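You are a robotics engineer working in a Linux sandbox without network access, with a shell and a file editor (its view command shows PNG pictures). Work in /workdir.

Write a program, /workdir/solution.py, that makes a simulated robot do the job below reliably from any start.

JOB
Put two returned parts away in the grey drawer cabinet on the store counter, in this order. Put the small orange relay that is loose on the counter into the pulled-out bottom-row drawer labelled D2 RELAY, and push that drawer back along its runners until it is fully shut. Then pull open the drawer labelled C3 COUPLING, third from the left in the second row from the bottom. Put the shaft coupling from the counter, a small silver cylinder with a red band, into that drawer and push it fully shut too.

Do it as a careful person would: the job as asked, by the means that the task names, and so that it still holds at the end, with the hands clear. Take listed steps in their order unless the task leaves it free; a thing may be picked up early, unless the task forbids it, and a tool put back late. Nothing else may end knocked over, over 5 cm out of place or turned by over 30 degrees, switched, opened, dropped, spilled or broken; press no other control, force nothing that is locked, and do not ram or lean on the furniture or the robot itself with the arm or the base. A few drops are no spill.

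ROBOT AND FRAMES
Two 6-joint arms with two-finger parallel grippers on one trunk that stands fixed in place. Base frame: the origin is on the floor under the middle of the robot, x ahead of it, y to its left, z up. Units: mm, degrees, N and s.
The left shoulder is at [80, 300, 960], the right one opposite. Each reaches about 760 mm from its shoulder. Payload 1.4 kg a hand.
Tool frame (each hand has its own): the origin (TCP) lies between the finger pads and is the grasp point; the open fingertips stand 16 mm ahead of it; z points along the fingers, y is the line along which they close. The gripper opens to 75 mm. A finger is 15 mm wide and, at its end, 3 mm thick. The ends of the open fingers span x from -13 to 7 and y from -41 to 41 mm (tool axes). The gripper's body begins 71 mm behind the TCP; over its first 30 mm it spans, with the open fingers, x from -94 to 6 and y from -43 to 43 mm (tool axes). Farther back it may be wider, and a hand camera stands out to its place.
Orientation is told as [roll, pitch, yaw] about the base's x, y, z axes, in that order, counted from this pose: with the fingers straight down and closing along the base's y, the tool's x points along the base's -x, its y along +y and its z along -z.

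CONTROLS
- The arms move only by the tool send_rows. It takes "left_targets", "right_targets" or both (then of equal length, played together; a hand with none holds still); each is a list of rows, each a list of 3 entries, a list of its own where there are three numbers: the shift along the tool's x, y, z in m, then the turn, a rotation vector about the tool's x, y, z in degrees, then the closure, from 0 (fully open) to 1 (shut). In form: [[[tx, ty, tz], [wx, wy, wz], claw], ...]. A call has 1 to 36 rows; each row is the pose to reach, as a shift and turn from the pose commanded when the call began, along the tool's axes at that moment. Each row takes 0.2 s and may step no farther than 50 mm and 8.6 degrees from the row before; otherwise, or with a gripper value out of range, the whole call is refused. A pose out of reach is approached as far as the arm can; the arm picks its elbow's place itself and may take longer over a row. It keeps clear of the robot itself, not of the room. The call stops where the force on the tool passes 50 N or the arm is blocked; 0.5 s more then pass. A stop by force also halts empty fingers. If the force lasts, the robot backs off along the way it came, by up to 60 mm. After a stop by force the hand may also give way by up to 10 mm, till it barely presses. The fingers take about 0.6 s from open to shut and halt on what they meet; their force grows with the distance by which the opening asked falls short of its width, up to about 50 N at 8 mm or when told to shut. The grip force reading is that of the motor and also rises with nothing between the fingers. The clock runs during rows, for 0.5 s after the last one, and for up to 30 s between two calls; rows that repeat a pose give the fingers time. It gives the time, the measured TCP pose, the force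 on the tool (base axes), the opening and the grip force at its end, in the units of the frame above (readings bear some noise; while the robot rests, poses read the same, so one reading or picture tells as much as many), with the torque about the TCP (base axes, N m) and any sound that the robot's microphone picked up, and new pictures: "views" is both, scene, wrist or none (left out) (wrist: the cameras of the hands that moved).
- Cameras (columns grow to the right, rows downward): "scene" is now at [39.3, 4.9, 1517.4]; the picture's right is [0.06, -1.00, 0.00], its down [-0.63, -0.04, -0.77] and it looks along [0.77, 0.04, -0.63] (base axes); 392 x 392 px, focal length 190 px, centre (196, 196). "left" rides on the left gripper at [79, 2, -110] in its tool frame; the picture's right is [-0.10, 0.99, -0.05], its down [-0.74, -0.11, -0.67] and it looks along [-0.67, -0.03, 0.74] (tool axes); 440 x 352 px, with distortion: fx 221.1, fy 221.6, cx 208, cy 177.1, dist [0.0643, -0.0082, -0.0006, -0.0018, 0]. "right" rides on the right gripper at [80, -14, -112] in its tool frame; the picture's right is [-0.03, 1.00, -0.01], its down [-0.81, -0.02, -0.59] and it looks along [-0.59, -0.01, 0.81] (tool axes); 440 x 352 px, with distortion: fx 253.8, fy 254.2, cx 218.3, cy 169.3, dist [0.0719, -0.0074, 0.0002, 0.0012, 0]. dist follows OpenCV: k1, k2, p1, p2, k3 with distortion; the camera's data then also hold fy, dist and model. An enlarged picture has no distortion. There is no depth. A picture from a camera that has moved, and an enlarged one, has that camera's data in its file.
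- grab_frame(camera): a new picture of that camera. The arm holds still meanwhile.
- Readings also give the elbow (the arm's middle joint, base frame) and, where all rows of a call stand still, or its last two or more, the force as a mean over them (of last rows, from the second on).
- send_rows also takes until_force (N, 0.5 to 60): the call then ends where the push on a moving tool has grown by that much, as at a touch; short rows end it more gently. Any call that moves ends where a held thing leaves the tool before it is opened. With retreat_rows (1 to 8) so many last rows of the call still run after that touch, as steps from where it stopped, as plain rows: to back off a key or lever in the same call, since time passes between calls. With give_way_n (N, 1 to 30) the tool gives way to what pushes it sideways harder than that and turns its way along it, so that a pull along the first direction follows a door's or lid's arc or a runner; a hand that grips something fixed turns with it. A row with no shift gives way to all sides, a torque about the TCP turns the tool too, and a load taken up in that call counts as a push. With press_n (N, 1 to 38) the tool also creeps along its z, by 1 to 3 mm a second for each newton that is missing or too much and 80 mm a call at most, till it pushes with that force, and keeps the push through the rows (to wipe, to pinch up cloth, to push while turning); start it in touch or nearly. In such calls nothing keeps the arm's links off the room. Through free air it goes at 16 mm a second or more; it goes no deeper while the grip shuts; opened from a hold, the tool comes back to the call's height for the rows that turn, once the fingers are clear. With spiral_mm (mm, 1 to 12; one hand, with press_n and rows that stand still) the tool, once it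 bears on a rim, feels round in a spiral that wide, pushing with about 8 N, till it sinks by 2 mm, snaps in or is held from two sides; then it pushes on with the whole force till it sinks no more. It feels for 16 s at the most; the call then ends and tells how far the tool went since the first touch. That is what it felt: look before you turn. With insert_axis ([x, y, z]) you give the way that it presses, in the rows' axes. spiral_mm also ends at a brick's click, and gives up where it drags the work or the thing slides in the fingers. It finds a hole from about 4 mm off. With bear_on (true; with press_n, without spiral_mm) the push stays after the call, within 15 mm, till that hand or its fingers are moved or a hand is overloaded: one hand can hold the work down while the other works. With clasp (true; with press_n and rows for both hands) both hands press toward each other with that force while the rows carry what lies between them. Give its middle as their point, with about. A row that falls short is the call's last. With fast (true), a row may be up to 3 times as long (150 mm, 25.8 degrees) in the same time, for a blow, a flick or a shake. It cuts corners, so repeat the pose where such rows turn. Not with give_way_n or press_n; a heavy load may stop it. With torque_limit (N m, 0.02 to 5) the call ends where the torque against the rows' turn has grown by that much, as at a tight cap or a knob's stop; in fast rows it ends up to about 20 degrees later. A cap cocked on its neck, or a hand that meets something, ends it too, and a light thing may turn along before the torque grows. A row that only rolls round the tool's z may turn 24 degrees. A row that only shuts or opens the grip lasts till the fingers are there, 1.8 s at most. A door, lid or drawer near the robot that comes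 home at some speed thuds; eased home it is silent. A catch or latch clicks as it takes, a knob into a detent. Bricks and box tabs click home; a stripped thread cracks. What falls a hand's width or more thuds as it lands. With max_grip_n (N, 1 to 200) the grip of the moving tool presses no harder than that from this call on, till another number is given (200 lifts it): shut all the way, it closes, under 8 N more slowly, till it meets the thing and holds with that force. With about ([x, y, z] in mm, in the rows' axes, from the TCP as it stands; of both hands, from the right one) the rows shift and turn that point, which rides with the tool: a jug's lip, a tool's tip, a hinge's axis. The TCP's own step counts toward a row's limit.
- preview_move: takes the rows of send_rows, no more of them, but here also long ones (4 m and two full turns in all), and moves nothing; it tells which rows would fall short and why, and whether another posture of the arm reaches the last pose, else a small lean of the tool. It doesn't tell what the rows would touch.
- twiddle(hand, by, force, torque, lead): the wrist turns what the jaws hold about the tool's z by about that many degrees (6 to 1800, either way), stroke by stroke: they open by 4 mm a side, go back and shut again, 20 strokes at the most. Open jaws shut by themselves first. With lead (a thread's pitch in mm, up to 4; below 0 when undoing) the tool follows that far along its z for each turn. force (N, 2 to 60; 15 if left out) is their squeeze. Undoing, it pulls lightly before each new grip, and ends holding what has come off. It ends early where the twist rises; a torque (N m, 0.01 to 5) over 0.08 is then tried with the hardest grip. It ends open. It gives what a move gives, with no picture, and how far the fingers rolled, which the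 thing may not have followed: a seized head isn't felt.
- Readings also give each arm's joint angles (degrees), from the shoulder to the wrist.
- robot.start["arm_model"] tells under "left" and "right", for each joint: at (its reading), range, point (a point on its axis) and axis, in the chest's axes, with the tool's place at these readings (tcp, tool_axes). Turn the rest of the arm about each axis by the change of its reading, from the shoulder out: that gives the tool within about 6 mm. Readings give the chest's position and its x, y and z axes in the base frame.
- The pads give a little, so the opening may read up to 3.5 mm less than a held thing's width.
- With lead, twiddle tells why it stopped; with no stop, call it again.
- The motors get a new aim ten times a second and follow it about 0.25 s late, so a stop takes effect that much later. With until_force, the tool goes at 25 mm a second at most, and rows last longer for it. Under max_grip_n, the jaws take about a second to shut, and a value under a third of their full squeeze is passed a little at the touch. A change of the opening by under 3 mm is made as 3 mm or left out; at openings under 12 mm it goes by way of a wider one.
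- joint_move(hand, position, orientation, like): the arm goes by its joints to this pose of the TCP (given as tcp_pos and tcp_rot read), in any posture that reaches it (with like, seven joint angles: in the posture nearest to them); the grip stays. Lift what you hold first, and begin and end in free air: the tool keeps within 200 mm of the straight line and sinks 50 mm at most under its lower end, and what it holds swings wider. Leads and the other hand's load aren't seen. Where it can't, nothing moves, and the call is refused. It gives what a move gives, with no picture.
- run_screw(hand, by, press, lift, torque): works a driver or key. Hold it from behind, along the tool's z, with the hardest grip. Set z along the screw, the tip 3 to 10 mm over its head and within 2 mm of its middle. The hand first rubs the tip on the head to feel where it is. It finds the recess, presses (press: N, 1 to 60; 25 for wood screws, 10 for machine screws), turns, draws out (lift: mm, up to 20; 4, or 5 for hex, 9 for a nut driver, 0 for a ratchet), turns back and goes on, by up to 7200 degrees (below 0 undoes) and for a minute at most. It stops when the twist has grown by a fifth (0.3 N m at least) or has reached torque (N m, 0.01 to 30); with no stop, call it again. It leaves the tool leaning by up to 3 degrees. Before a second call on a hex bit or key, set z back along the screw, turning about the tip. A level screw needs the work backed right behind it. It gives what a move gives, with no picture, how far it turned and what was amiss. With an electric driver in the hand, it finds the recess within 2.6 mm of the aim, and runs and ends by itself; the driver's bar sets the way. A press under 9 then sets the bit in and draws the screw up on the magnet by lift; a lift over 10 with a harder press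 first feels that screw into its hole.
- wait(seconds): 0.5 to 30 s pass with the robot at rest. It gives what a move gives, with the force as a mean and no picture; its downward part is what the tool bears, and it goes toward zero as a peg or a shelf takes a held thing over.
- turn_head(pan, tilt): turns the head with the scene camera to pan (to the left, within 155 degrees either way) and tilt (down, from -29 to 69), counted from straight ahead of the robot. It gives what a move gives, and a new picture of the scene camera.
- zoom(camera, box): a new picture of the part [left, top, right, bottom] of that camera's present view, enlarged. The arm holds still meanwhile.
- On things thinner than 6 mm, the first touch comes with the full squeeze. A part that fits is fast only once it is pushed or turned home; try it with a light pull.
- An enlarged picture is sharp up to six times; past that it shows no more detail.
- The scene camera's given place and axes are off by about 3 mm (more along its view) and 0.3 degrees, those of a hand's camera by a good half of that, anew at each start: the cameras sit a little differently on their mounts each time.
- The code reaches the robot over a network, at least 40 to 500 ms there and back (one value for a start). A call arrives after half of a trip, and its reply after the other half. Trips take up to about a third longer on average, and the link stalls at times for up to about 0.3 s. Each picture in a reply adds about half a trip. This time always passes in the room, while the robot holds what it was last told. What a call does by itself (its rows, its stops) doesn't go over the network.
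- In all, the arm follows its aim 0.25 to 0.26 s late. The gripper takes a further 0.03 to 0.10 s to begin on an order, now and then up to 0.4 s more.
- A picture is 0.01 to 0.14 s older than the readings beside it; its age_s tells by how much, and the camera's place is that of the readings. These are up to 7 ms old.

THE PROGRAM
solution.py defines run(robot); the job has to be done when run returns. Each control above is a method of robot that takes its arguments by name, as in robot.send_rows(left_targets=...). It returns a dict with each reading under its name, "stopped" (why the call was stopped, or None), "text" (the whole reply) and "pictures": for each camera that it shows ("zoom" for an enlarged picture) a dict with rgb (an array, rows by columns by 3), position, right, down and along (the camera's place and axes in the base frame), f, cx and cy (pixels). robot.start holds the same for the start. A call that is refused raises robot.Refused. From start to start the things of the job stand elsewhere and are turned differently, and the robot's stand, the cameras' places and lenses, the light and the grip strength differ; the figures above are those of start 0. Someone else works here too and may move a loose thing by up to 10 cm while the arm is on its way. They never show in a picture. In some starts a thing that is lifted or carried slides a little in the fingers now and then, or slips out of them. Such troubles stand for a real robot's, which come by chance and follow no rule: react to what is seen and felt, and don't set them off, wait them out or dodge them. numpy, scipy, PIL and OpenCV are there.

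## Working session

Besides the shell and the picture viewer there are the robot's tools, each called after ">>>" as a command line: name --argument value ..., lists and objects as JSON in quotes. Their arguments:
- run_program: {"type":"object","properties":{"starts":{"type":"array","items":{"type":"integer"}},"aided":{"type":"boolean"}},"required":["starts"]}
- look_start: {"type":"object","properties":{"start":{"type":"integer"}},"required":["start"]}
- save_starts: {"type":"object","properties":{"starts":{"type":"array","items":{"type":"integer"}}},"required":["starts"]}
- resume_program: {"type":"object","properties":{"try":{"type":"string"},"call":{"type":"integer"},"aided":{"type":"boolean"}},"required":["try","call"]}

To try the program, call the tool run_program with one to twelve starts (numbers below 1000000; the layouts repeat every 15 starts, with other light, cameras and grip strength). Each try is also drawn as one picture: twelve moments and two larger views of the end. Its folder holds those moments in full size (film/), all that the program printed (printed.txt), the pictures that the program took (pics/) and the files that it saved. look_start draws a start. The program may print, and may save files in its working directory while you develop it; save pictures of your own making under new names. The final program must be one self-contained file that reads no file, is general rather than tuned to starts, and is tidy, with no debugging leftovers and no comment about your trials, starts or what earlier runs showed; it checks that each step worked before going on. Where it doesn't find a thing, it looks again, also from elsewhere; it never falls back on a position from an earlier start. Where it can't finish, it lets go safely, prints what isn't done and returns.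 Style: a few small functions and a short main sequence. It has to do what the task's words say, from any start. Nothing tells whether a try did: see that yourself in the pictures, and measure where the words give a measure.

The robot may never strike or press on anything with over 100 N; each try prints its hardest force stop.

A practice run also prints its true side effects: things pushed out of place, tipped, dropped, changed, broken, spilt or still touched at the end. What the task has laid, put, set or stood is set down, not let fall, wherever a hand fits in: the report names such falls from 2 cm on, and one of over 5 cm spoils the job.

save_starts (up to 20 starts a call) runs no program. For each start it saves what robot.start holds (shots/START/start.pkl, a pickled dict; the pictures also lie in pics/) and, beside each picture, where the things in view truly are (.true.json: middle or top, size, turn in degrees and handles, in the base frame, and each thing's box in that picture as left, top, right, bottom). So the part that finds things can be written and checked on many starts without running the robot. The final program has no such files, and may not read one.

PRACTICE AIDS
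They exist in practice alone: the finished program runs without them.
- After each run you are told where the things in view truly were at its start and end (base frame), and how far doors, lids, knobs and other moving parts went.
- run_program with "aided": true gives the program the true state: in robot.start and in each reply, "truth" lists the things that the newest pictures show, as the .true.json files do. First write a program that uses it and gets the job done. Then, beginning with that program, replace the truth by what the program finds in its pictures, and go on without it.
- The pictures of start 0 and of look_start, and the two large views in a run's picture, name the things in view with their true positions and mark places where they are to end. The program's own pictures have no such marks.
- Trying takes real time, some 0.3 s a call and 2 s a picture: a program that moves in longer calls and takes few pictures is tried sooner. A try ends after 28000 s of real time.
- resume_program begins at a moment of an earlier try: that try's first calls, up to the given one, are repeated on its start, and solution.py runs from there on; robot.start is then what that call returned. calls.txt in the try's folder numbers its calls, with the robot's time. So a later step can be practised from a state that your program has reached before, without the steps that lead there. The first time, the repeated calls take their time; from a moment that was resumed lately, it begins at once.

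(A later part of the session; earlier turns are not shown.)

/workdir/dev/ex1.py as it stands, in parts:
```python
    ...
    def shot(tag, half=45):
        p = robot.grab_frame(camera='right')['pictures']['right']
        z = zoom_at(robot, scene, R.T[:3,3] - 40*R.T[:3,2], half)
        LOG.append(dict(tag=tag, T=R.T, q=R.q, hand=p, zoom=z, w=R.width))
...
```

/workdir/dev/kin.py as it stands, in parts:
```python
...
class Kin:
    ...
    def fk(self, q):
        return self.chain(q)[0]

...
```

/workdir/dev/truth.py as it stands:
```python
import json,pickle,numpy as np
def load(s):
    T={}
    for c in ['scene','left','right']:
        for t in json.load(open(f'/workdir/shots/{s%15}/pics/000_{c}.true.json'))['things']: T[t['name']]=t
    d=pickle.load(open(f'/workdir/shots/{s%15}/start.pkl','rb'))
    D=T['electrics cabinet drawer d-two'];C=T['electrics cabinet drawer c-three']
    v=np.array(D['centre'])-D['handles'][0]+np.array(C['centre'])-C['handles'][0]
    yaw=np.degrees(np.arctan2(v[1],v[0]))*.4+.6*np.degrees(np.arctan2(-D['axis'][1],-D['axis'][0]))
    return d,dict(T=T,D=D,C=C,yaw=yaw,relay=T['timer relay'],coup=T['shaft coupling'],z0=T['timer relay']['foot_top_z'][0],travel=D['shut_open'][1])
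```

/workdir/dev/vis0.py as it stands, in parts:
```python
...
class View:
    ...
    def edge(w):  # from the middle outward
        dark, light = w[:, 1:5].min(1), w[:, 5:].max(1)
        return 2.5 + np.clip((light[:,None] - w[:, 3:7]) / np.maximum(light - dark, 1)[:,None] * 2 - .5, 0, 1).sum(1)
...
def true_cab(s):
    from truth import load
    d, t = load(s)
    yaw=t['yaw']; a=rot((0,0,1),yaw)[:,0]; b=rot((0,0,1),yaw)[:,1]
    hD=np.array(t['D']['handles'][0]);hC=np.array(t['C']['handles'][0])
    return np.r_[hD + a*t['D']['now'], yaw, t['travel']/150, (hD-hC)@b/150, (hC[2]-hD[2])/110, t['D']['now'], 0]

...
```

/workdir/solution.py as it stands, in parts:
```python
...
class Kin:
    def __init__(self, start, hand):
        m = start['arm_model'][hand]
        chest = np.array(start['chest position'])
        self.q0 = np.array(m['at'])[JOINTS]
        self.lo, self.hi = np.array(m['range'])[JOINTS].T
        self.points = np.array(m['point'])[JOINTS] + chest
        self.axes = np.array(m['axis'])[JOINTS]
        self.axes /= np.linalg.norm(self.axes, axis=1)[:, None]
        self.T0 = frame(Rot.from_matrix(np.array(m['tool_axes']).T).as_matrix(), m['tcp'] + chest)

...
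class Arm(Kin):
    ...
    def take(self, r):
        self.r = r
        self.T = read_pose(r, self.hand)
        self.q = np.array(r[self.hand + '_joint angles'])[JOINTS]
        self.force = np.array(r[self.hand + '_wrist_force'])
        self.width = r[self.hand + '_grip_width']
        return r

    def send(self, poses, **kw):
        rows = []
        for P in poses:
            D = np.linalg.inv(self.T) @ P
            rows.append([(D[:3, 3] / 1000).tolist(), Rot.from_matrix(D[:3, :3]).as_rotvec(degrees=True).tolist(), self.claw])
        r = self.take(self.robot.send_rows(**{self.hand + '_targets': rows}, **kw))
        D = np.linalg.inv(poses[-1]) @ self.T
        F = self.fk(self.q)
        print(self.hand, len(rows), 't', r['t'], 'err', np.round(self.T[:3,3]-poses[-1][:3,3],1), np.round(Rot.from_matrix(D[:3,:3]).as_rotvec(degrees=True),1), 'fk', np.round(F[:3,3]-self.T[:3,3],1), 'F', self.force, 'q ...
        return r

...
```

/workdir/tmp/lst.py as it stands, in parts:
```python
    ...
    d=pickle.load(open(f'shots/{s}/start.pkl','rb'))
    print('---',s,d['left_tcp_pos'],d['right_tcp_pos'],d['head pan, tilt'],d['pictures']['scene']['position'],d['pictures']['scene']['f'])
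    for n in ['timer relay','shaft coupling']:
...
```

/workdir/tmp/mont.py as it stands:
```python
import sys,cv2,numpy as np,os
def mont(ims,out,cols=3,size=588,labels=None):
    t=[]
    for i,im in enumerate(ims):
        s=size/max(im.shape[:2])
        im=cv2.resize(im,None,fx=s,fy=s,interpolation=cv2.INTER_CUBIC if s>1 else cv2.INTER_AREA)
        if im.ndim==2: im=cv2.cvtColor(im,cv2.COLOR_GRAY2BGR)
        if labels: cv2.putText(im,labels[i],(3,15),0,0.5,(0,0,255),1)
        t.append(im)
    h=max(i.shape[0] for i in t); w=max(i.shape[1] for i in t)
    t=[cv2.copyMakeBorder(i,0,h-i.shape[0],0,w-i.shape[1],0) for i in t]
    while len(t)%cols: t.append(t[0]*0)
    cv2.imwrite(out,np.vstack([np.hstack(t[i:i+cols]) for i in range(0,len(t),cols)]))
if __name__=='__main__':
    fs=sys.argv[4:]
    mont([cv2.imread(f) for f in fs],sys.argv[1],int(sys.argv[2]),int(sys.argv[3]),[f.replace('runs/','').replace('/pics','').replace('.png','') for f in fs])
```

View /workdir/tmp/a.png

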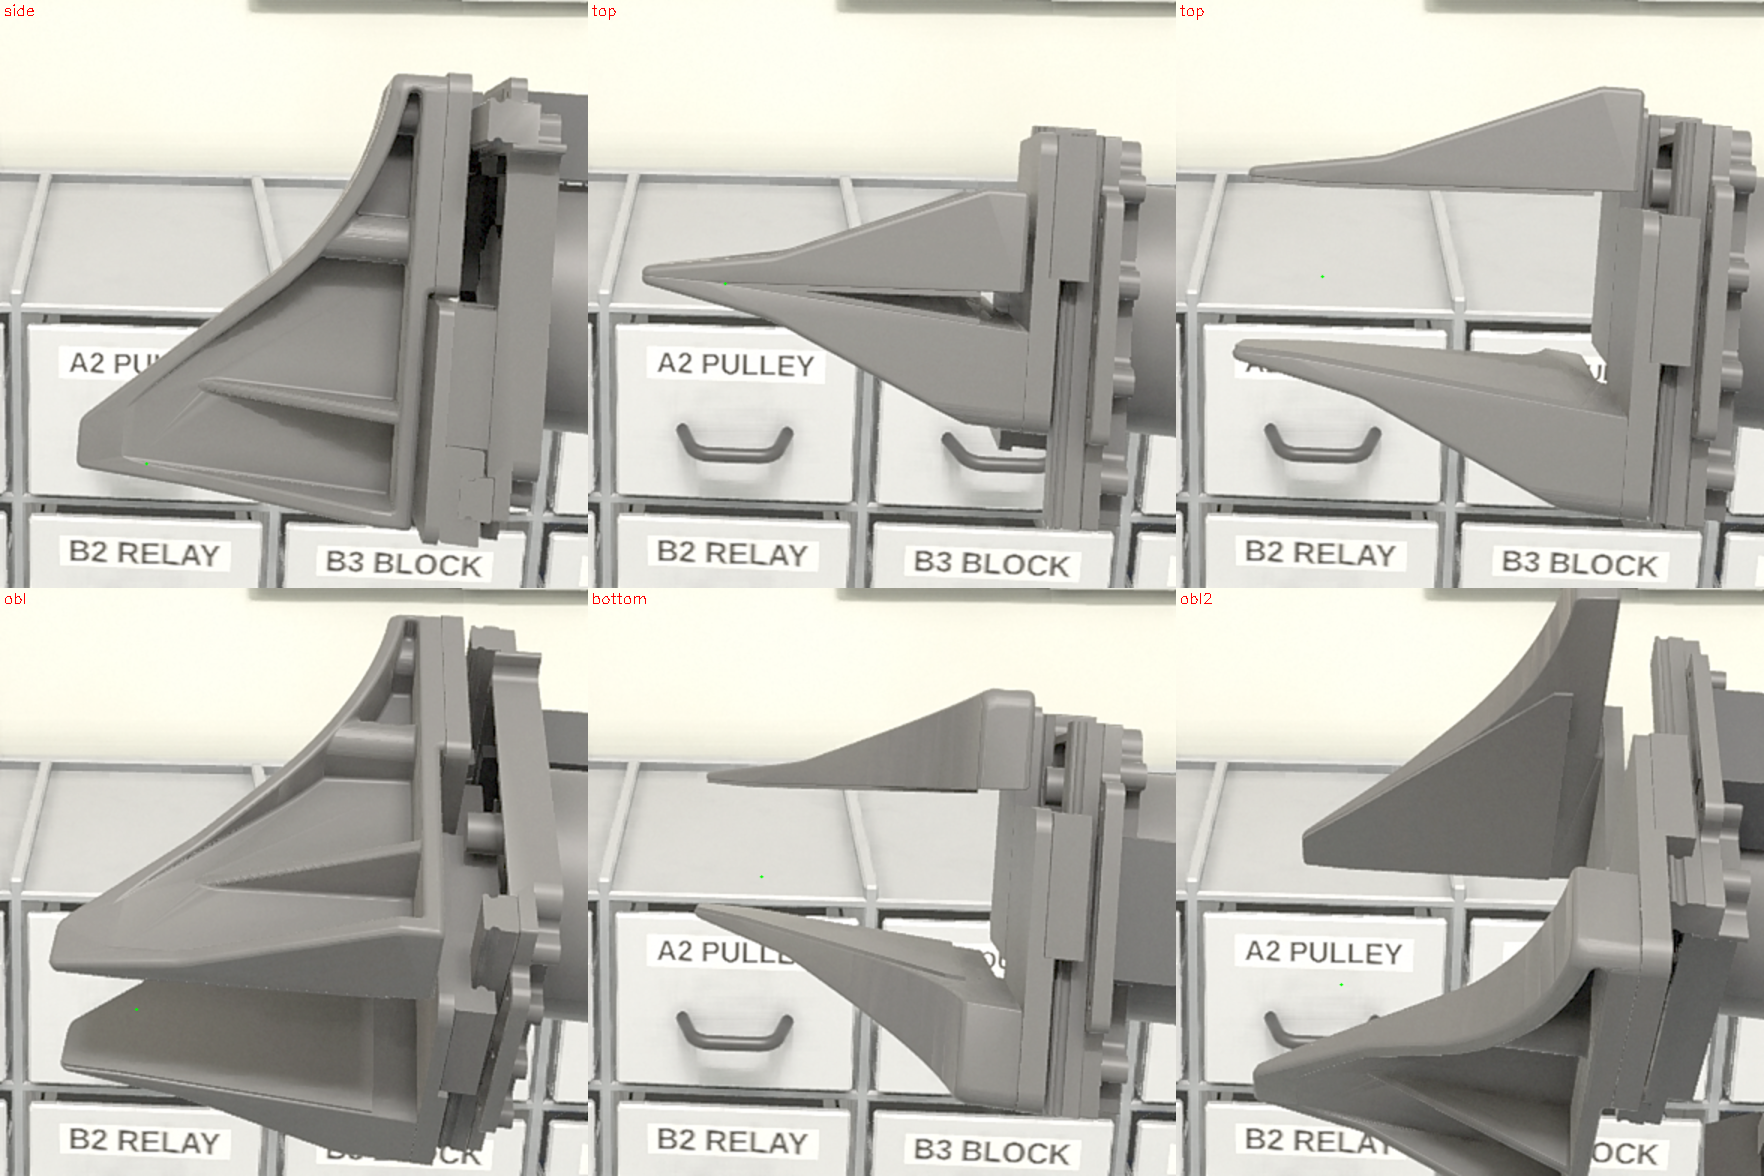

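```bash
cd /workdir && python3 - <<'E'
import sys; sys.path[:0]=['dev','tmp']
import json,glob,scipy
from vis0 import *
from mont import mont
print(np.__version__,scipy.__version__,cv2.__version__,sys.version)
np.set_printoptions(precision=2,suppress=True,linewidth=170)
fr=[];tl=set();Q=[]
for f in sorted(glob.glob('shots/*/pics/000_scene.true.json')):
    T={t['name']:t for t in json.load(open(f))['things']}
    D=T.get('electrics cabinet drawer d-two')
    if D: fr.append(D['now']/D['shut_open'][1])
    for n in ('timer relay','shaft coupling'):
        if n in T: tl.add(T[n]['tilt'])
    d=pickle.load(open(f.split('pics')[0]+'start.pkl','rb'))
    Q.append(np.r_[Kin(d,'right').fk(np.array([0,0,90,0,90,0.]))[:3,3],d['chest position']])
print(np.sort(fr),tl,np.ptp(Q,axis=0))
ims=[]
for s in range(12):
    L=pickle.load(open(f'runs/006_start{s}/log.pkl','rb'))['log']
    o=[]
    for e in L[7:9]:
        im=e['pic']['rgb'].astype(float); w=np.median(im.reshape(-1,3),0); x=im[136:256,136:256]/w
        r,g,b=x.transpose(2,0,1); m=(r-np.maximum(g,b))/(r+.05)>.3
        o+=[np.median(x[m],0),np.percentile(((g-b)/(r-b+1e-6))[m],[10,50,90])]
        ims.append(e['pic']['rgb'][136:256,136:256,::-1].copy())
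        ims.append(np.dstack([m,b<.45,m]).astype(np.uint8)*255)
    print(s,w,*o)
mont(ims,'tmp/a.png',8,180)
E
```

```text
2.3.5 1.16.1 4.12.0 3.13.15 (main, Aug  5 2026, 12:25:43) [GCC 15.3.0]
[0.92 0.92 0.92 0.92 0.93 0.93 0.94 0.94 0.94 0.94 0.95 0.95 0.95 0.98 0.98 0.98 1.   1.   1.   1.   1.   1.   1.   1.   1.   1.   1.   1.   1.   1.   1.   1.   1.
 1.   1.   1.   1.   1.   1.   1.  ] {0} [0.6  0.6  0.49 0.4  0.6  0.5 ]
0 [219. 210. 189.] [0.7  0.36 0.21] [0.22 0.3  0.35] [0.73 0.29 0.24] [0.08 0.11 0.16]
1 [167. 172. 165.] [0.61 0.3  0.15] [0.21 0.28 0.35] [0.76 0.3  0.29] [0.02 0.03 0.06]
2 [166. 173. 147.] [0.6  0.3  0.17] [0.19 0.27 0.36] [0.75 0.28 0.27] [0.01 0.04 0.12]
3 [172. 160. 153.] [0.7  0.38 0.31] [0.08 0.15 0.23] [0.74 0.34 0.33] [-0.    0.02  0.04]
4 [192. 189. 188.] [0.66 0.35 0.22] [0.24 0.32 0.38] [0.67 0.33 0.24] [0.08 0.3  0.37]
5 [123. 134. 121.] [0.72 0.42 0.27] [0.11 0.18 0.27] [0.92 0.34 0.32] [0.03 0.04 0.08]
6 [207. 210. 187.] [0.62 0.33 0.17] [0.18 0.26 0.36] [0.75 0.27 0.16] [0.18 0.19 0.21]
7 [168. 166. 152.] [0.69 0.33 0.19] [0.23 0.3  0.38] [0.76 0.36 0.35] [0.02 0.03 0.05]
8 [220. 218. 202.] [0.67 0.29 0.19] [0.12 0.18 0.39] [0.69 0.31 0.3 ] [0.03 0.05 0.07]
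9 [177. 180. 155.] [0.62 0.33 0.24] [0.17 0.22 0.28] [0.67 0.32 0.33] [-0.07 -0.03  0.01]
10 [180. 182. 172.] [0.65 0.3  0.21] [0.12 0.19 0.38] [0.74 0.33 0.28] [0.1  0.11 0.12]
11 [160. 158. 156.] [0.6  0.26 0.2 ] [0.05 0.13 0.28] [0.72 0.25 0.22] [0.03 0.05 0.07]
```

View /workdir/tmp/a.png

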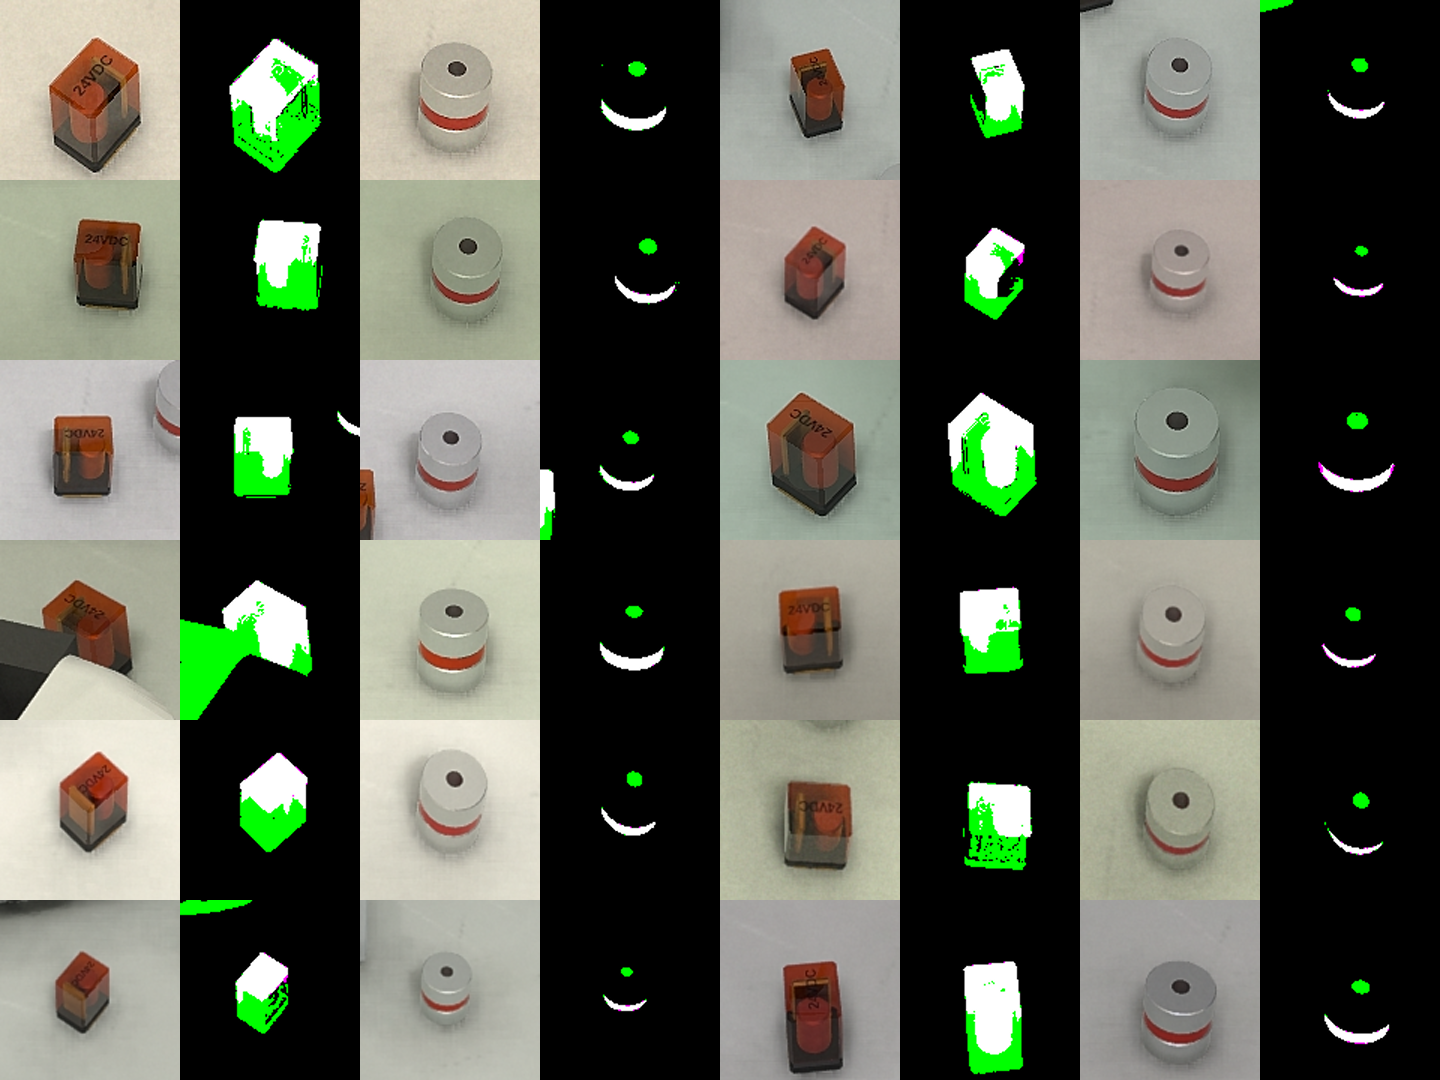

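```bash
cd /workdir && cat > dev/core.py <<'E'
"""Put a relay and a shaft coupling away in two drawers of the grey cabinet.

The cabinet's grid of handles is the reference for everything: it places the cabinet in the head
camera's pictures, and corrects the arms' readings in those of the hand cameras. All poses are
planned in the cabinet frame: origin on the counter below the shut handle of D2, x into the
cabinet, y to the left, z up. Units are mm and degrees.
"""
from collections import namedtuple
from contextlib import contextmanager
from itertools import permutations, product

import cv2
import numpy as np
from numpy.linalg import inv, norm
from scipy.ndimage import map_coordinates
from scipy.optimize import differential_evolution, least_squares
from scipy.spatial import cKDTree
from scipy.spatial.transform import Rotation

# The cabinet at its nominal size; its true proportions are measured.
Drawer = namedtuple('Drawer', 'name row column')
D2, C3 = Drawer('D2', 0, 1), Drawer('C3', 1, 2)
COUNTER, TRAVEL, TUBE, FLOOR = 850, 150, 3.6, 18.5
CELLS = np.array([[(0, 150 * (1 - column), 110 * row) for column in range(4)] for row in range(4)])
HANDLE, LABEL = np.array([0, 0, 56]), np.array([28, 0, 86])
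BOW = HANDLE + np.array([(x, side * y, 0) for side in (1, -1) for x, y in
                         ((0, 3), (0, 9), (0.45, 16), (9, 24.8), (14, 26.4), (19, 28))])
BOW_RUN = np.array([(x, side * y, 0) for side in (1, -1) for x, y in 3 * [(0, 1)] + 3 * [(1, 0.3)]])
FIXED_BOXES = [((-2000, -2000, -900), (2000, 2000, 0)), ((28, -2000, 0), (900, 2000, 2000))] + [
    ((-4, -335, z - 4), (28, 185, z + 4)) for z in range(56, 440, 110)]
DRAWER_BOXES = [((-4, -30, 52), (28, 30, 60)), ((28, -68, 14), (32, 68, 111)),  # handle, front
                ((32, 62, 14), (200, 66, 77)), ((32, -66, 14), (200, -62, 77)),  # sides
                ((32, -66, 14), (200, 66, FLOOR)),  # floor
                ((88, 17, FLOOR), (118, 43, 57)), ((88, -43, FLOOR), (118, -17, 57))]  # stock

# The loose parts: nominal size standing, then in each way of lying.
Part = namedtuple('Part', 'name centre yaw size standing')
SIZES = {'relay': [(28, 22, 38), (38, 28, 22), (38, 22, 28)], 'coupling': [(31, 31, 37), (37, 31, 31)]}
CORNERS = np.array(list(product((-0.5, 0.5), repeat=3)))

# The arm: link offsets, and its shape as spheres (x, y, z, radius) by link.
AHEAD = np.array([[0, 0, 1.0], [0, 1, 0], [-1, 0, 0]])  # tool axes with the fingers level
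LINKS = [(0, 0, 0), (20, 0, 0), (0, 0, 264), (245, 0, 60), (74, 0, 0), (0, 0, 0)]
WRIST_TO_TCP = np.array([166.3, 0, -44])
FRICTION = np.array([0.2, 0.5, 0.3, 0.2, 0.25, 0.25])
SPHERES = {1: [(0, 0, z, 42) for z in (60, 130, 200, 264)],
           2: [(x, 0, 60, 40) for x in (40, 110, 180, 245)],
           3: [(37, 0, 25, 35), (74, 0, 65, 42)],
           6: [(-44, 0, z, 32) for z in (-110, -130, -150, -170)] + [(82, -6, -111, 22)]
           + [(x, -4, x / 4 - 129, 8) for x in range(-10, 60, 13)]
           + list(product((3, -28, -60, -92), range(-39, 40, 13), (-74, -87), [4]))}
FINGER = [((4.5, 2.5, 16), (-7.5, 2.5, 16)), ((6.5, 9, -16), (-44, 9, -13)),  # edges of its back
          ((9, 26, -57), (-98, 26, -56)), ((10, 26, -70), (-98, 26, -70))]

# The estimated state: cabinet x, y, z, yaw, width and height factors; the head camera's error;
# for each arm, its joint and tool errors.
HEAD, ARM = slice(6, 12), {'left': slice(12, 21), 'right': slice(21, 30)}
SPREAD = np.array([99, 99, 25, 9, 0.1, 0.1] + 3 * [4] + 3 * [0.3] + 2 * [1.2, 1.8, 1.6, 2.2, 2.4, 2.6, 2, 2, 2])
DRIFT = np.array([0.1, 0.2, 0.2, 0.2, 0.15, 0.15, 0.5, 0.5, 0.5])


class Setback(Exception):
    """A step did not work and may be tried again."""


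# ---------------------------------------------------------------- geometry

def stack(*values):
    return np.stack(np.broadcast_arrays(*values), -1).astype(float)


def turn(axes, *angles):
    return Rotation.from_euler(axes, stack(*angles), degrees=True).as_matrix()


def frame(axes, origin):
    pose = np.zeros(np.broadcast_shapes(np.shape(axes)[:-2], np.shape(origin)[:-1]) + (4, 4))
    pose[..., :3, :3], pose[..., :3, 3], pose[..., 3, 3] = axes, origin, 1
    return pose


def shifted(pose, shift):
    return frame(pose[..., :3, :3], pose[..., :3, 3] + shift)


def transform(pose, points):
    return points @ pose[..., :3, :3].swapaxes(-1, -2) + pose[..., None, :3, 3]


def between(start, end):
    """Shift and rotation vector from one pose to another, in the axes of the first."""
    step = inv(start) @ end
    return step[..., :3, 3], Rotation.from_matrix(step[..., :3, :3]).as_rotvec(degrees=True)


def cabinet_pose(state):
    return frame(turn('z', state[..., 3]), state[..., :3])


def lack(wanted, have):
    return np.maximum(wanted - have, 0) ** 2


def cheapest(cost, *bounds):
    """The arguments, within their bounds, for which a vectorised cost is lowest."""
    return differential_evolution(lambda x: cost(*x), bounds, popsize=25, maxiter=40, tol=0.002, seed=0,
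                                  polish=False, vectorized=True, updating='deferred').x


# ---------------------------------------------------------------- pictures

class View:
    """An undistorted picture; correct(pose, state) turns its camera's read pose into the true one."""

    def __init__(self, world, picture, correct):
        self.world, self.correct, self.rgb = world, correct, np.ascontiguousarray(picture['rgb'])
        self.focal = np.array([picture['f'], picture.get('fy', picture['f'])])
        self.centre = np.array([picture['cx'], picture['cy']]) - 0.5
        self.read = frame(np.transpose([picture[k] for k in ('right', 'down', 'along')]), picture['position'])
        if picture.get('dist') is not None:
            lens = np.vstack([np.c_[np.diag(self.focal), self.centre], (0, 0, 1)])
            self.rgb = cv2.undistort(self.rgb, lens, np.array(picture['dist'], float))
        self.grey = cv2.GaussianBlur(self.rgb.mean(2, dtype=np.float32), (0, 0), 0.6) + 8

    def pose(self, state=None):
        state = self.world.state if state is None else state
        return inv(cabinet_pose(state)) @ self.correct(self.read, state)

    def project(self, points, state=None):
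        """Pixels of points in the cabinet frame, and pixels per mm there."""
        local = transform(inv(self.pose(state)), points)
        gain = self.focal / np.maximum(local[..., 2:], 1)
        return local[..., :2] * gain + self.centre, gain[..., :1]

    def on_level(self, pixels, height):
        """Where the rays through these pixels meet a level plane."""
        pose = self.pose()
        rays = stack(*((pixels - self.centre) / self.focal).T, 1) @ pose[:3, :3].T
        return pose[:3, 3] + rays * (height - pose[2, 3]) / np.minimum(rays[..., 2:], -1e-3)

    def bows(self, cells, state=None):
        """Pixels along the handles of these cells, and the tube's radius across each."""
        scale = self.world.scale(state)[..., None, :]
        points = (cells[:, None] + BOW).reshape(-1, 3) * scale
        pixels, gain = self.project(points, state)
        run = self.project(points + np.tile(BOW_RUN, (len(cells), 1)), state)[0] - pixels
        across = run[..., ::-1] * (1, -1) / (norm(run, axis=-1, keepdims=True) + 1e-9)
        stretch = np.hypot(1, ((pixels - self.centre) / self.focal * across).sum(-1, keepdims=True))
        return pixels, across * np.maximum(TUBE * gain * stretch, 1)

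    def tube(self, pixels, radius):
        """How clearly a dark tube of that radius passes through each pixel."""
        spots = np.array([pixels + k * radius for k in (-1.7, 1.7, -0.5, 0, 0.5)])
        grey = map_coordinates(self.grey, [spots[..., 1], spots[..., 0]], order=1, cval=8)
        return np.log(grey[:2].min(0) / grey[2:].max(0)).clip(0)


def surroundings(image, size):
    return cv2.morphologyEx(image, cv2.MORPH_CLOSE, np.ones((size, size)))


def find_grid(view):
    """Rough state of the cabinet from the dark blobs that line up as its handles, or None."""
    dark = np.uint8(view.grey < 0.6 * surroundings(view.grey, 13))
    _, _, stats, blobs = cv2.connectedComponentsWithStats(dark)
    width, height = stats[:, 2:4].T / view.focal[0]
    blobs = blobs[(width > 0.03) & (width < 0.16) & (height < width) & (height > 0.12 * width)]
    cells = np.delete(CELLS.reshape(-1, 3), D2.column, 0) + BOW.mean(0)
    blue = view.rgb[..., 2] > 1.4 * view.rgb[..., 0] + 15
    tree, old, best = cKDTree(blobs), view.world.state, (9, None)
    for first in CELLS[1:3, 0] + BOW.mean(0):
        for left, right in permutations(transform(cabinet_pose(old), view.on_level(blobs, first[2])), 2):
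            span = (left - right) / 450
            yaw, wide = np.degrees(np.arctan2(-span[0], span[1])), norm(span)
            if not (0.6 < wide < 1.5 and np.cos(np.radians(yaw - old[3])) > 0.7):
                continue
            high = wide * np.linspace(0.82, 1.22, 21)
            origin = left - (first * stack(1, wide, high)) @ turn('z', yaw).T
            states = stack(*origin.T, yaw, wide, high, *old[6:])
            scale = stack(1, wide, high)[:, None]
            pixels, gain = view.project(cells * scale, states)
            score = np.exp(-(tree.query(pixels)[0] / gain[..., 0] / 12) ** 2).sum(1)
            if score.max() > best[0]:
                rails = view.project((cells + (22, 0, 60)) * scale, states)[0]
                score -= 30 * map_coordinates(blue, rails.T[::-1], order=0).mean(0)
                best = max(best, (score.max(), states[score.argmax()]), key=lambda b: b[0])
    note('grid', len(blobs), best[0])  # dev
    return best[1]


def outline(part, eye):
    """Points whose hull is what shows of a part: the whole relay, or the near side of the band."""
    axes = turn('z', part.yaw)
    if part.name == 'relay':
        return part.centre + (CORNERS * part.size) @ axes.T
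    axis = axes[:, 2 if part.standing else 0]
    side = np.cross(axis, eye - part.centre)
    side *= part.size[1] / 2 / norm(side)
    angle = np.radians(np.linspace(-78, 78, 13))[:, None]
    arc = part.centre + np.sin(angle) * side + np.cos(angle) * np.cross(side, axis)
    return np.vstack([arc + 4.5 * axis, arc - 4.5 * axis])


def fit_part(view, name, pixels):
    """Yield (misfit, part) for each way in which the part could rest on the counter and cover the pixels."""
    angle = np.linspace(0, 2 * np.pi, 24, endpoint=False)
    normals, eye = np.array([np.cos(angle), np.sin(angle)]), view.pose()[:3, 3]
    extent, guess = (pixels @ normals).max(0), view.on_level(pixels.mean(0), 18)
    for size, yaw in product(SIZES[name], (20, 70, 110, 160)):
        def part(p):
            return Part(name, stack(*p[:2], size[2] * p[5] / 2), p[2], size * p[3:], size == SIZES[name][0])

        def misfit(p):
            shown, gain = view.project(outline(part(p), eye))
            return np.r_[np.arcsinh(((shown @ normals).max(0) - extent) / gain.mean()), 15 * (p[3:] - 1)]

        fit = least_squares(misfit, [*guess[:2], yaw, 1, 1, 1], x_scale=[1, 1, 5, 0.05, 0.05, 0.05], max_nfev=15)
        yield fit.cost + (0 if part(fit.x).standing else 1.5), part(fit.x)


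def find_part(view, name):
    """The named part as it rests on the counter in this view, or None."""
    red, green, blue = np.float32(view.rgb / np.percentile(view.rgb, 75, axis=(0, 1))).transpose(2, 0, 1)
    mask = coloured = np.uint8(0.72 * red - 0.03 > np.maximum(green, blue))
    if name == 'relay':
        solid = surroundings(coloured | (blue < 0.5 * surroundings(blue, 91)), 3)
        mask = coloured | cv2.morphologyEx(solid, cv2.MORPH_OPEN, cv2.getStructuringElement(cv2.MORPH_ELLIPSE, (7, 7)))
    labels, fits = cv2.connectedComponents(surroundings(mask, 3))[1], []
    for label in np.flatnonzero(np.bincount(labels[coloured > 0]) > 20):
        pixels = np.argwhere(labels == label)[:, ::-1]
        spot = view.on_level(pixels.mean(0), 18)
        if spot[0] > -600 and -520 < spot[1] < 350 and view.world.gaps(spot[None], loose=False).min() > 5:
            fits += fit_part(view, name, pixels)
    misfit, part = min(fits, key=lambda fit: fit[0], default=(np.inf, None))
    note('part', misfit, *(part or [name]))  # dev
    return part if misfit < 14 else None


# ---------------------------------------------------------------- the workplace

class World:
    """What is known of the cabinet, the loose parts and the errors of the robot's readings."""

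    def __init__(self, robot):
        self.robot, self.scene = robot, robot.start['pictures']['scene']
        self.out, self.loose, self.depth = {D2: TRAVEL, C3: 0}, {}, 1.0
        self.state, self.cov = np.zeros(len(SPREAD)), np.diag(SPREAD ** 2)
        self.arms = [Arm(self, hand) for hand in ARM]

    def scale(self, state=None):
        return stack(self.depth, *(self.state if state is None else state).T[4:6])

    def at(self, drawer, point, out=None):
        """Where a point of the nominal drawer is, at its present or the given extension."""
        out = self.out[drawer] if out is None else out
        return (CELLS[drawer.row, drawer.column] + point) * self.scale() - (out, 0, 0)

    def gaps(self, points, radii=0, loose=True):
        """Least distance from a set of spheres to each obstacle; negative inside it."""
        boxes = [FIXED_BOXES * self.scale()] + [self.at(d, DRAWER_BOXES) for d in self.out if self.out[d] > 5]
        boxes += [[p.centre + CORNERS[[0, -1]] * (p.size[0] + 4)] for p in self.loose.values() if loose]
        points, gaps = np.ascontiguousarray(np.moveaxis(points, -1, -2), np.float32), []
        for low, high in np.float32(np.concatenate(boxes))[..., None]:
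            beyond = np.maximum(low - points, points - high)
            gaps.append((norm(beyond.clip(0), axis=-2) + beyond.max(-2).clip(None, 0) - radii).min(-1))
        return np.stack(gaps, -1)

    def picture(self, low, high, tiles=1):
        """An enlarged view, from the head, of the space between two corners."""
        def correct(read, state):
            return read @ frame(turn('xyz', *state[..., HEAD].T[3:]), state[..., HEAD][..., :3])

        pixels = View(self, self.scene, correct).project(np.array(list(product(*zip(low, high)))))[0]
        full = len(self.scene['rgb'])
        side = int(np.clip(np.ptp(pixels, axis=0).max() / tiles, full / 6, full // tiles))
        corner = np.clip((pixels.min(0) + pixels.max(0) - side * tiles) / 2, 0, full - side * tiles)
        lefts, tops = (range(int(c), int(c) + side * tiles, side) for c in corner)
        shots = [[self.robot.zoom(camera='scene', box=[x, y, x + side, y + side])['pictures']['zoom']
                  for x in lefts] for y in tops]
        rgb = np.vstack([np.hstack([shot['rgb'] for shot in row]) for row in shots])
        return View(self, {**shots[0][0], 'rgb': rgb}, correct)

    def refine(self, view, needed, guess=None):
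        """Fit the state to the shut drawers' handles; keep it if enough points of them agree."""
        cells = np.delete(CELLS.reshape(-1, 3), [4 * d.row + d.column for d in self.out if self.out[d]], 0)
        state, weights = self.state if guess is None else guess, np.linalg.cholesky(inv(self.cov))
        for reach in (5, 3.5, 2.5, 1.5):
            pixels, radius = view.bows(cells, state)
            offsets = np.linspace(-reach, reach, 51)[:, None]
            score = view.tube(pixels + offsets[..., None] * radius, radius)
            share = (score - 0.5 * score.max(0)).clip(1e-9) * (abs(offsets - offsets[score.argmax(0), 0]) < 1)
            seen = pixels + radius * ((share * offsets).sum(0) / share.sum(0))[:, None]

            def errors(x):
                across = ((view.bows(cells, x)[0] - seen) * radius).sum(1) / (radius ** 2).sum(1)
                return TUBE * across[score.max(0) > 0.25]

            fit = least_squares(lambda x: np.r_[np.arctan(errors(x) / reach) * 2, (x - self.state) @ weights],
                                state, x_scale=SPREAD, max_nfev=8)
            state = fit.x
        agree = (abs(errors(state)) < 1.5).sum()
        note('refine', agree, len(errors(state)), np.median(abs(errors(state))), norm((state - self.state) @ weights), view.pose(state)[:3, 3] - view.pose()[:3, 3], state[:6], view=view, state=state)  # dev
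        if agree >= needed:
            self.state, self.cov = state, inv(fit.jac.T @ fit.jac)
        return agree >= needed

    def survey(self, pan):
        """Turn the head that way and locate the cabinet."""
        self.state[:6] = *turn('z', pan) @ (620, 0, COUNTER + 50), pan, 1, 1
        self.clear_view()
        self.scene = self.robot.turn_head(pan=pan, tilt=40)['pictures']['scene']
        state = find_grid(self.picture((0, -600, 0), (0, 600, 400), 3))
        if state is None:
            return False
        # One camera cannot tell size from distance: begin with a counter in proportion to the cabinet.
        eye, spread = np.array(self.scene['position']), np.diag(SPREAD)
        factor = eye[2] / (COUNTER * state[4:6].mean() + eye[2] - state[2])
        self.state[:6] = *(eye + factor * (state[:3] - eye)), state[3], *(factor * state[4:6])
        spread[2] += COUNTER * spread[4:6].mean(0)
        self.cov = spread @ spread.T
        self.clear_view()
        x, y = (cabinet_pose(self.state) @ (-100, -75, 0, 1))[:2]
        self.scene = self.robot.turn_head(pan=float(np.degrees(np.arctan2(y, x))), tilt=42)['pictures']['scene']
        return self.refine(self.picture((0, -350, 40), (0, 200, 400), 2), 90)

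    def measure(self, drawer):
        """How far the drawer stands out, from where its handle is seen."""
        self.clear_view()
        view = self.picture(self.at(drawer, HANDLE - (0, 45, 0), 185), self.at(drawer, HANDLE + (30, 45, 0), 0))
        outs = np.arange(-6, 180, 0.25)
        cells = CELLS[drawer.row, drawer.column] - stack(outs / self.depth, 0, 0)
        score = view.tube(*view.bows(cells)).clip(0, 0.8).reshape(len(outs), -1).mean(1)
        if score.max() < 0.25:
            raise Setback(f'the handle of {drawer.name} is not in sight')
        share = (score - 0.75 * score.max()).clip(0) * (abs(outs - outs[score.argmax()]) < 6)
        self.out[drawer] = np.average(outs, weights=share)
        note('out', drawer.name, self.out[drawer], score.max())  # dev
        return self.out[drawer]

    def clear_view(self):
        for arm in self.arms:
            arm.park()


# ---------------------------------------------------------------- the arms

class Arm:
    """One arm; its joint angles count from upper arm upright, forearm and fingers level ahead."""

    def __init__(self, world, hand):
        self.world, self.hand, self.side = world, hand, 1 if hand == 'left' else -1
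        start = world.robot.start
        self.base = np.add(start['chest position'], (60, 300 * self.side, 0))
        self.low, self.high = np.sort(self.angles(np.transpose(start['arm_model'][hand]['range'])), 0)
        self.q = self.aim = self.angles(start[hand + '_joint angles'])
        self.width, self.claw, self.held = start[hand + '_grip_width'], 0.0, None

    def angles(self, reading):
        return (np.delete(reading, 2, -1) - (0, 0, 90, 0, 90, 0)) * (-self.side, 1, 1, 1, -1, -self.side)

    def chain(self, q, error=np.zeros(9)):
        """Base frame poses of the six links and the tool."""
        poses = [frame(np.eye(3), self.base)]
        for axis, link, angle in zip('zyyyzx', LINKS, (q + error[..., :6]).T):
            poses.append(poses[-1] @ frame(turn(axis, angle), link))
        return poses[1:] + [poses[-1] @ frame(AHEAD, WRIST_TO_TCP + error[..., 6:])]

    def links(self, q):
        """True poses of the six links and the tool in the cabinet frame."""
        return inv(cabinet_pose(self.world.state)) @ self.chain(q, self.world.state[ARM[self.hand]])

    @property
    def pose(self):
        return self.links(self.q)[-1]

    def joints(self, pose):
        """Joint angles for a tool pose, and the reach or joint travel that they leave spare."""
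        error, pose = self.world.state[ARM[self.hand]], cabinet_pose(self.world.state) @ pose
        axes = pose[..., :3, :3] @ AHEAD.T
        x, y, z = (pose[..., :3, 3] - axes @ (WRIST_TO_TCP + error[6:]) - self.base).T
        heading = np.arctan2(y, x)
        pitch, yaw, roll = Rotation.from_matrix(turn('z', -np.degrees(heading)) @ axes).as_euler('YZX').T
        out, up = np.hypot(x, y) - LINKS[1][0] - LINKS[4][0] * np.cos(pitch), z + LINKS[4][0] * np.sin(pitch)
        upper, fore, span = norm(LINKS[2]), norm(LINKS[3]), np.hypot(out, up)
        bend = np.arccos(np.clip((span ** 2 - upper ** 2 - fore ** 2) / (2 * upper * fore), -1, 0.98))
        shoulder = np.arctan2(out, up) - np.arctan2(fore * np.sin(bend), upper + fore * np.cos(bend))
        elbow = bend - np.arctan2(LINKS[3][0], LINKS[3][2])
        q = np.degrees(stack(heading, shoulder, elbow, pitch - shoulder - elbow, yaw, roll)) - error[:6]
        spare = np.minimum(upper + fore - span - 2, 2 * np.minimum(q - self.low, self.high - q).min(-1))
        return q.clip(self.low, self.high), spare

    def spheres(self, q, opening):
        """Centres and radii of spheres that cover the arm and its hand."""
        edges = np.vstack([np.linspace(a, b, n) for a, b, n in zip(FINGER, FINGER[1:], (5, 6, 2))])
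        finger = np.vstack([*np.linspace(edges[:, 0], edges[:, 1], 4), *(edges * (1, 0, 1))]) + (0, opening / 2, 0)
        fingers = np.pad(np.vstack([finger, finger * (1, -1, 1)]), ((0, 0), (0, 1)))
        links, shape = self.links(q), [(i, np.array(s, float)) for i, s in (*SPHERES.items(), (6, fingers))]
        return (np.concatenate([transform(links[i], s[:, :3]) for i, s in shape], -2),
                np.concatenate([s[:, 3] for _, s in shape]))

    def crowding(self, q, opening, room):
        """A cost for leaving less than this much room around the arm."""
        centres, radii = self.spheres(q, opening)
        trunk = norm(centres[..., :2] - inv(cabinet_pose(self.world.state))[:2, 3], axis=-1) - radii
        return lack(room, self.world.gaps(centres, radii)).sum(-1) + lack(140, trunk.min(-1))

    def cost(self, pose, opening, room):
        """A cost for tool poses that are cramped or hard to reach."""
        q, spare = self.joints(pose)
        return self.crowding(q, opening, room) + 10 * lack(10, spare) + 0.002 * q[..., 4] ** 2

    def fits(self, pose, opening, room=0):
        q, spare = self.joints(pose)
        return spare > 0 and self.world.gaps(*self.spheres(q, opening)).min() > room

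    def send(self, aims, **options):
        """Command these joint angles, a row each."""
        shifts, turns = between(self.chain(self.aim)[-1], self.chain(aims)[-1])
        rows = [[(s / 1000).round(6).tolist(), t.round(4).tolist(), self.claw] for s, t in zip(shifts, turns)]
        reply = self.world.robot.send_rows(**{self.hand + '_targets': rows}, **options)
        self.q, self.width = self.angles(reply[self.hand + '_joint angles']), reply[self.hand + '_grip_width']
        trouble = reply['stopped'] or next((key for key in reply if 'out of reach' in key), None)
        self.aim = self.q if trouble else aims[-1]
        if trouble: note('TROUBLE', reply['text'][:300])  # dev
        if self.held and self.width < 10:
            trouble, self.held = f'the {self.held[0].name} left the fingers', None
        if trouble and 'until_force' not in options:
            raise Setback(trouble)

    def follow(self, path, speed, **options):
        """Run along a path of joint angles, easing in and out and leading the joints' friction."""
        lead = FRICTION * np.tanh(np.gradient(path, axis=0) * len(path) / FRICTION)
        path = np.vstack([self.aim, (path + lead)[1:].clip(self.low, self.high)])
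        tool = self.chain(path)[-1]
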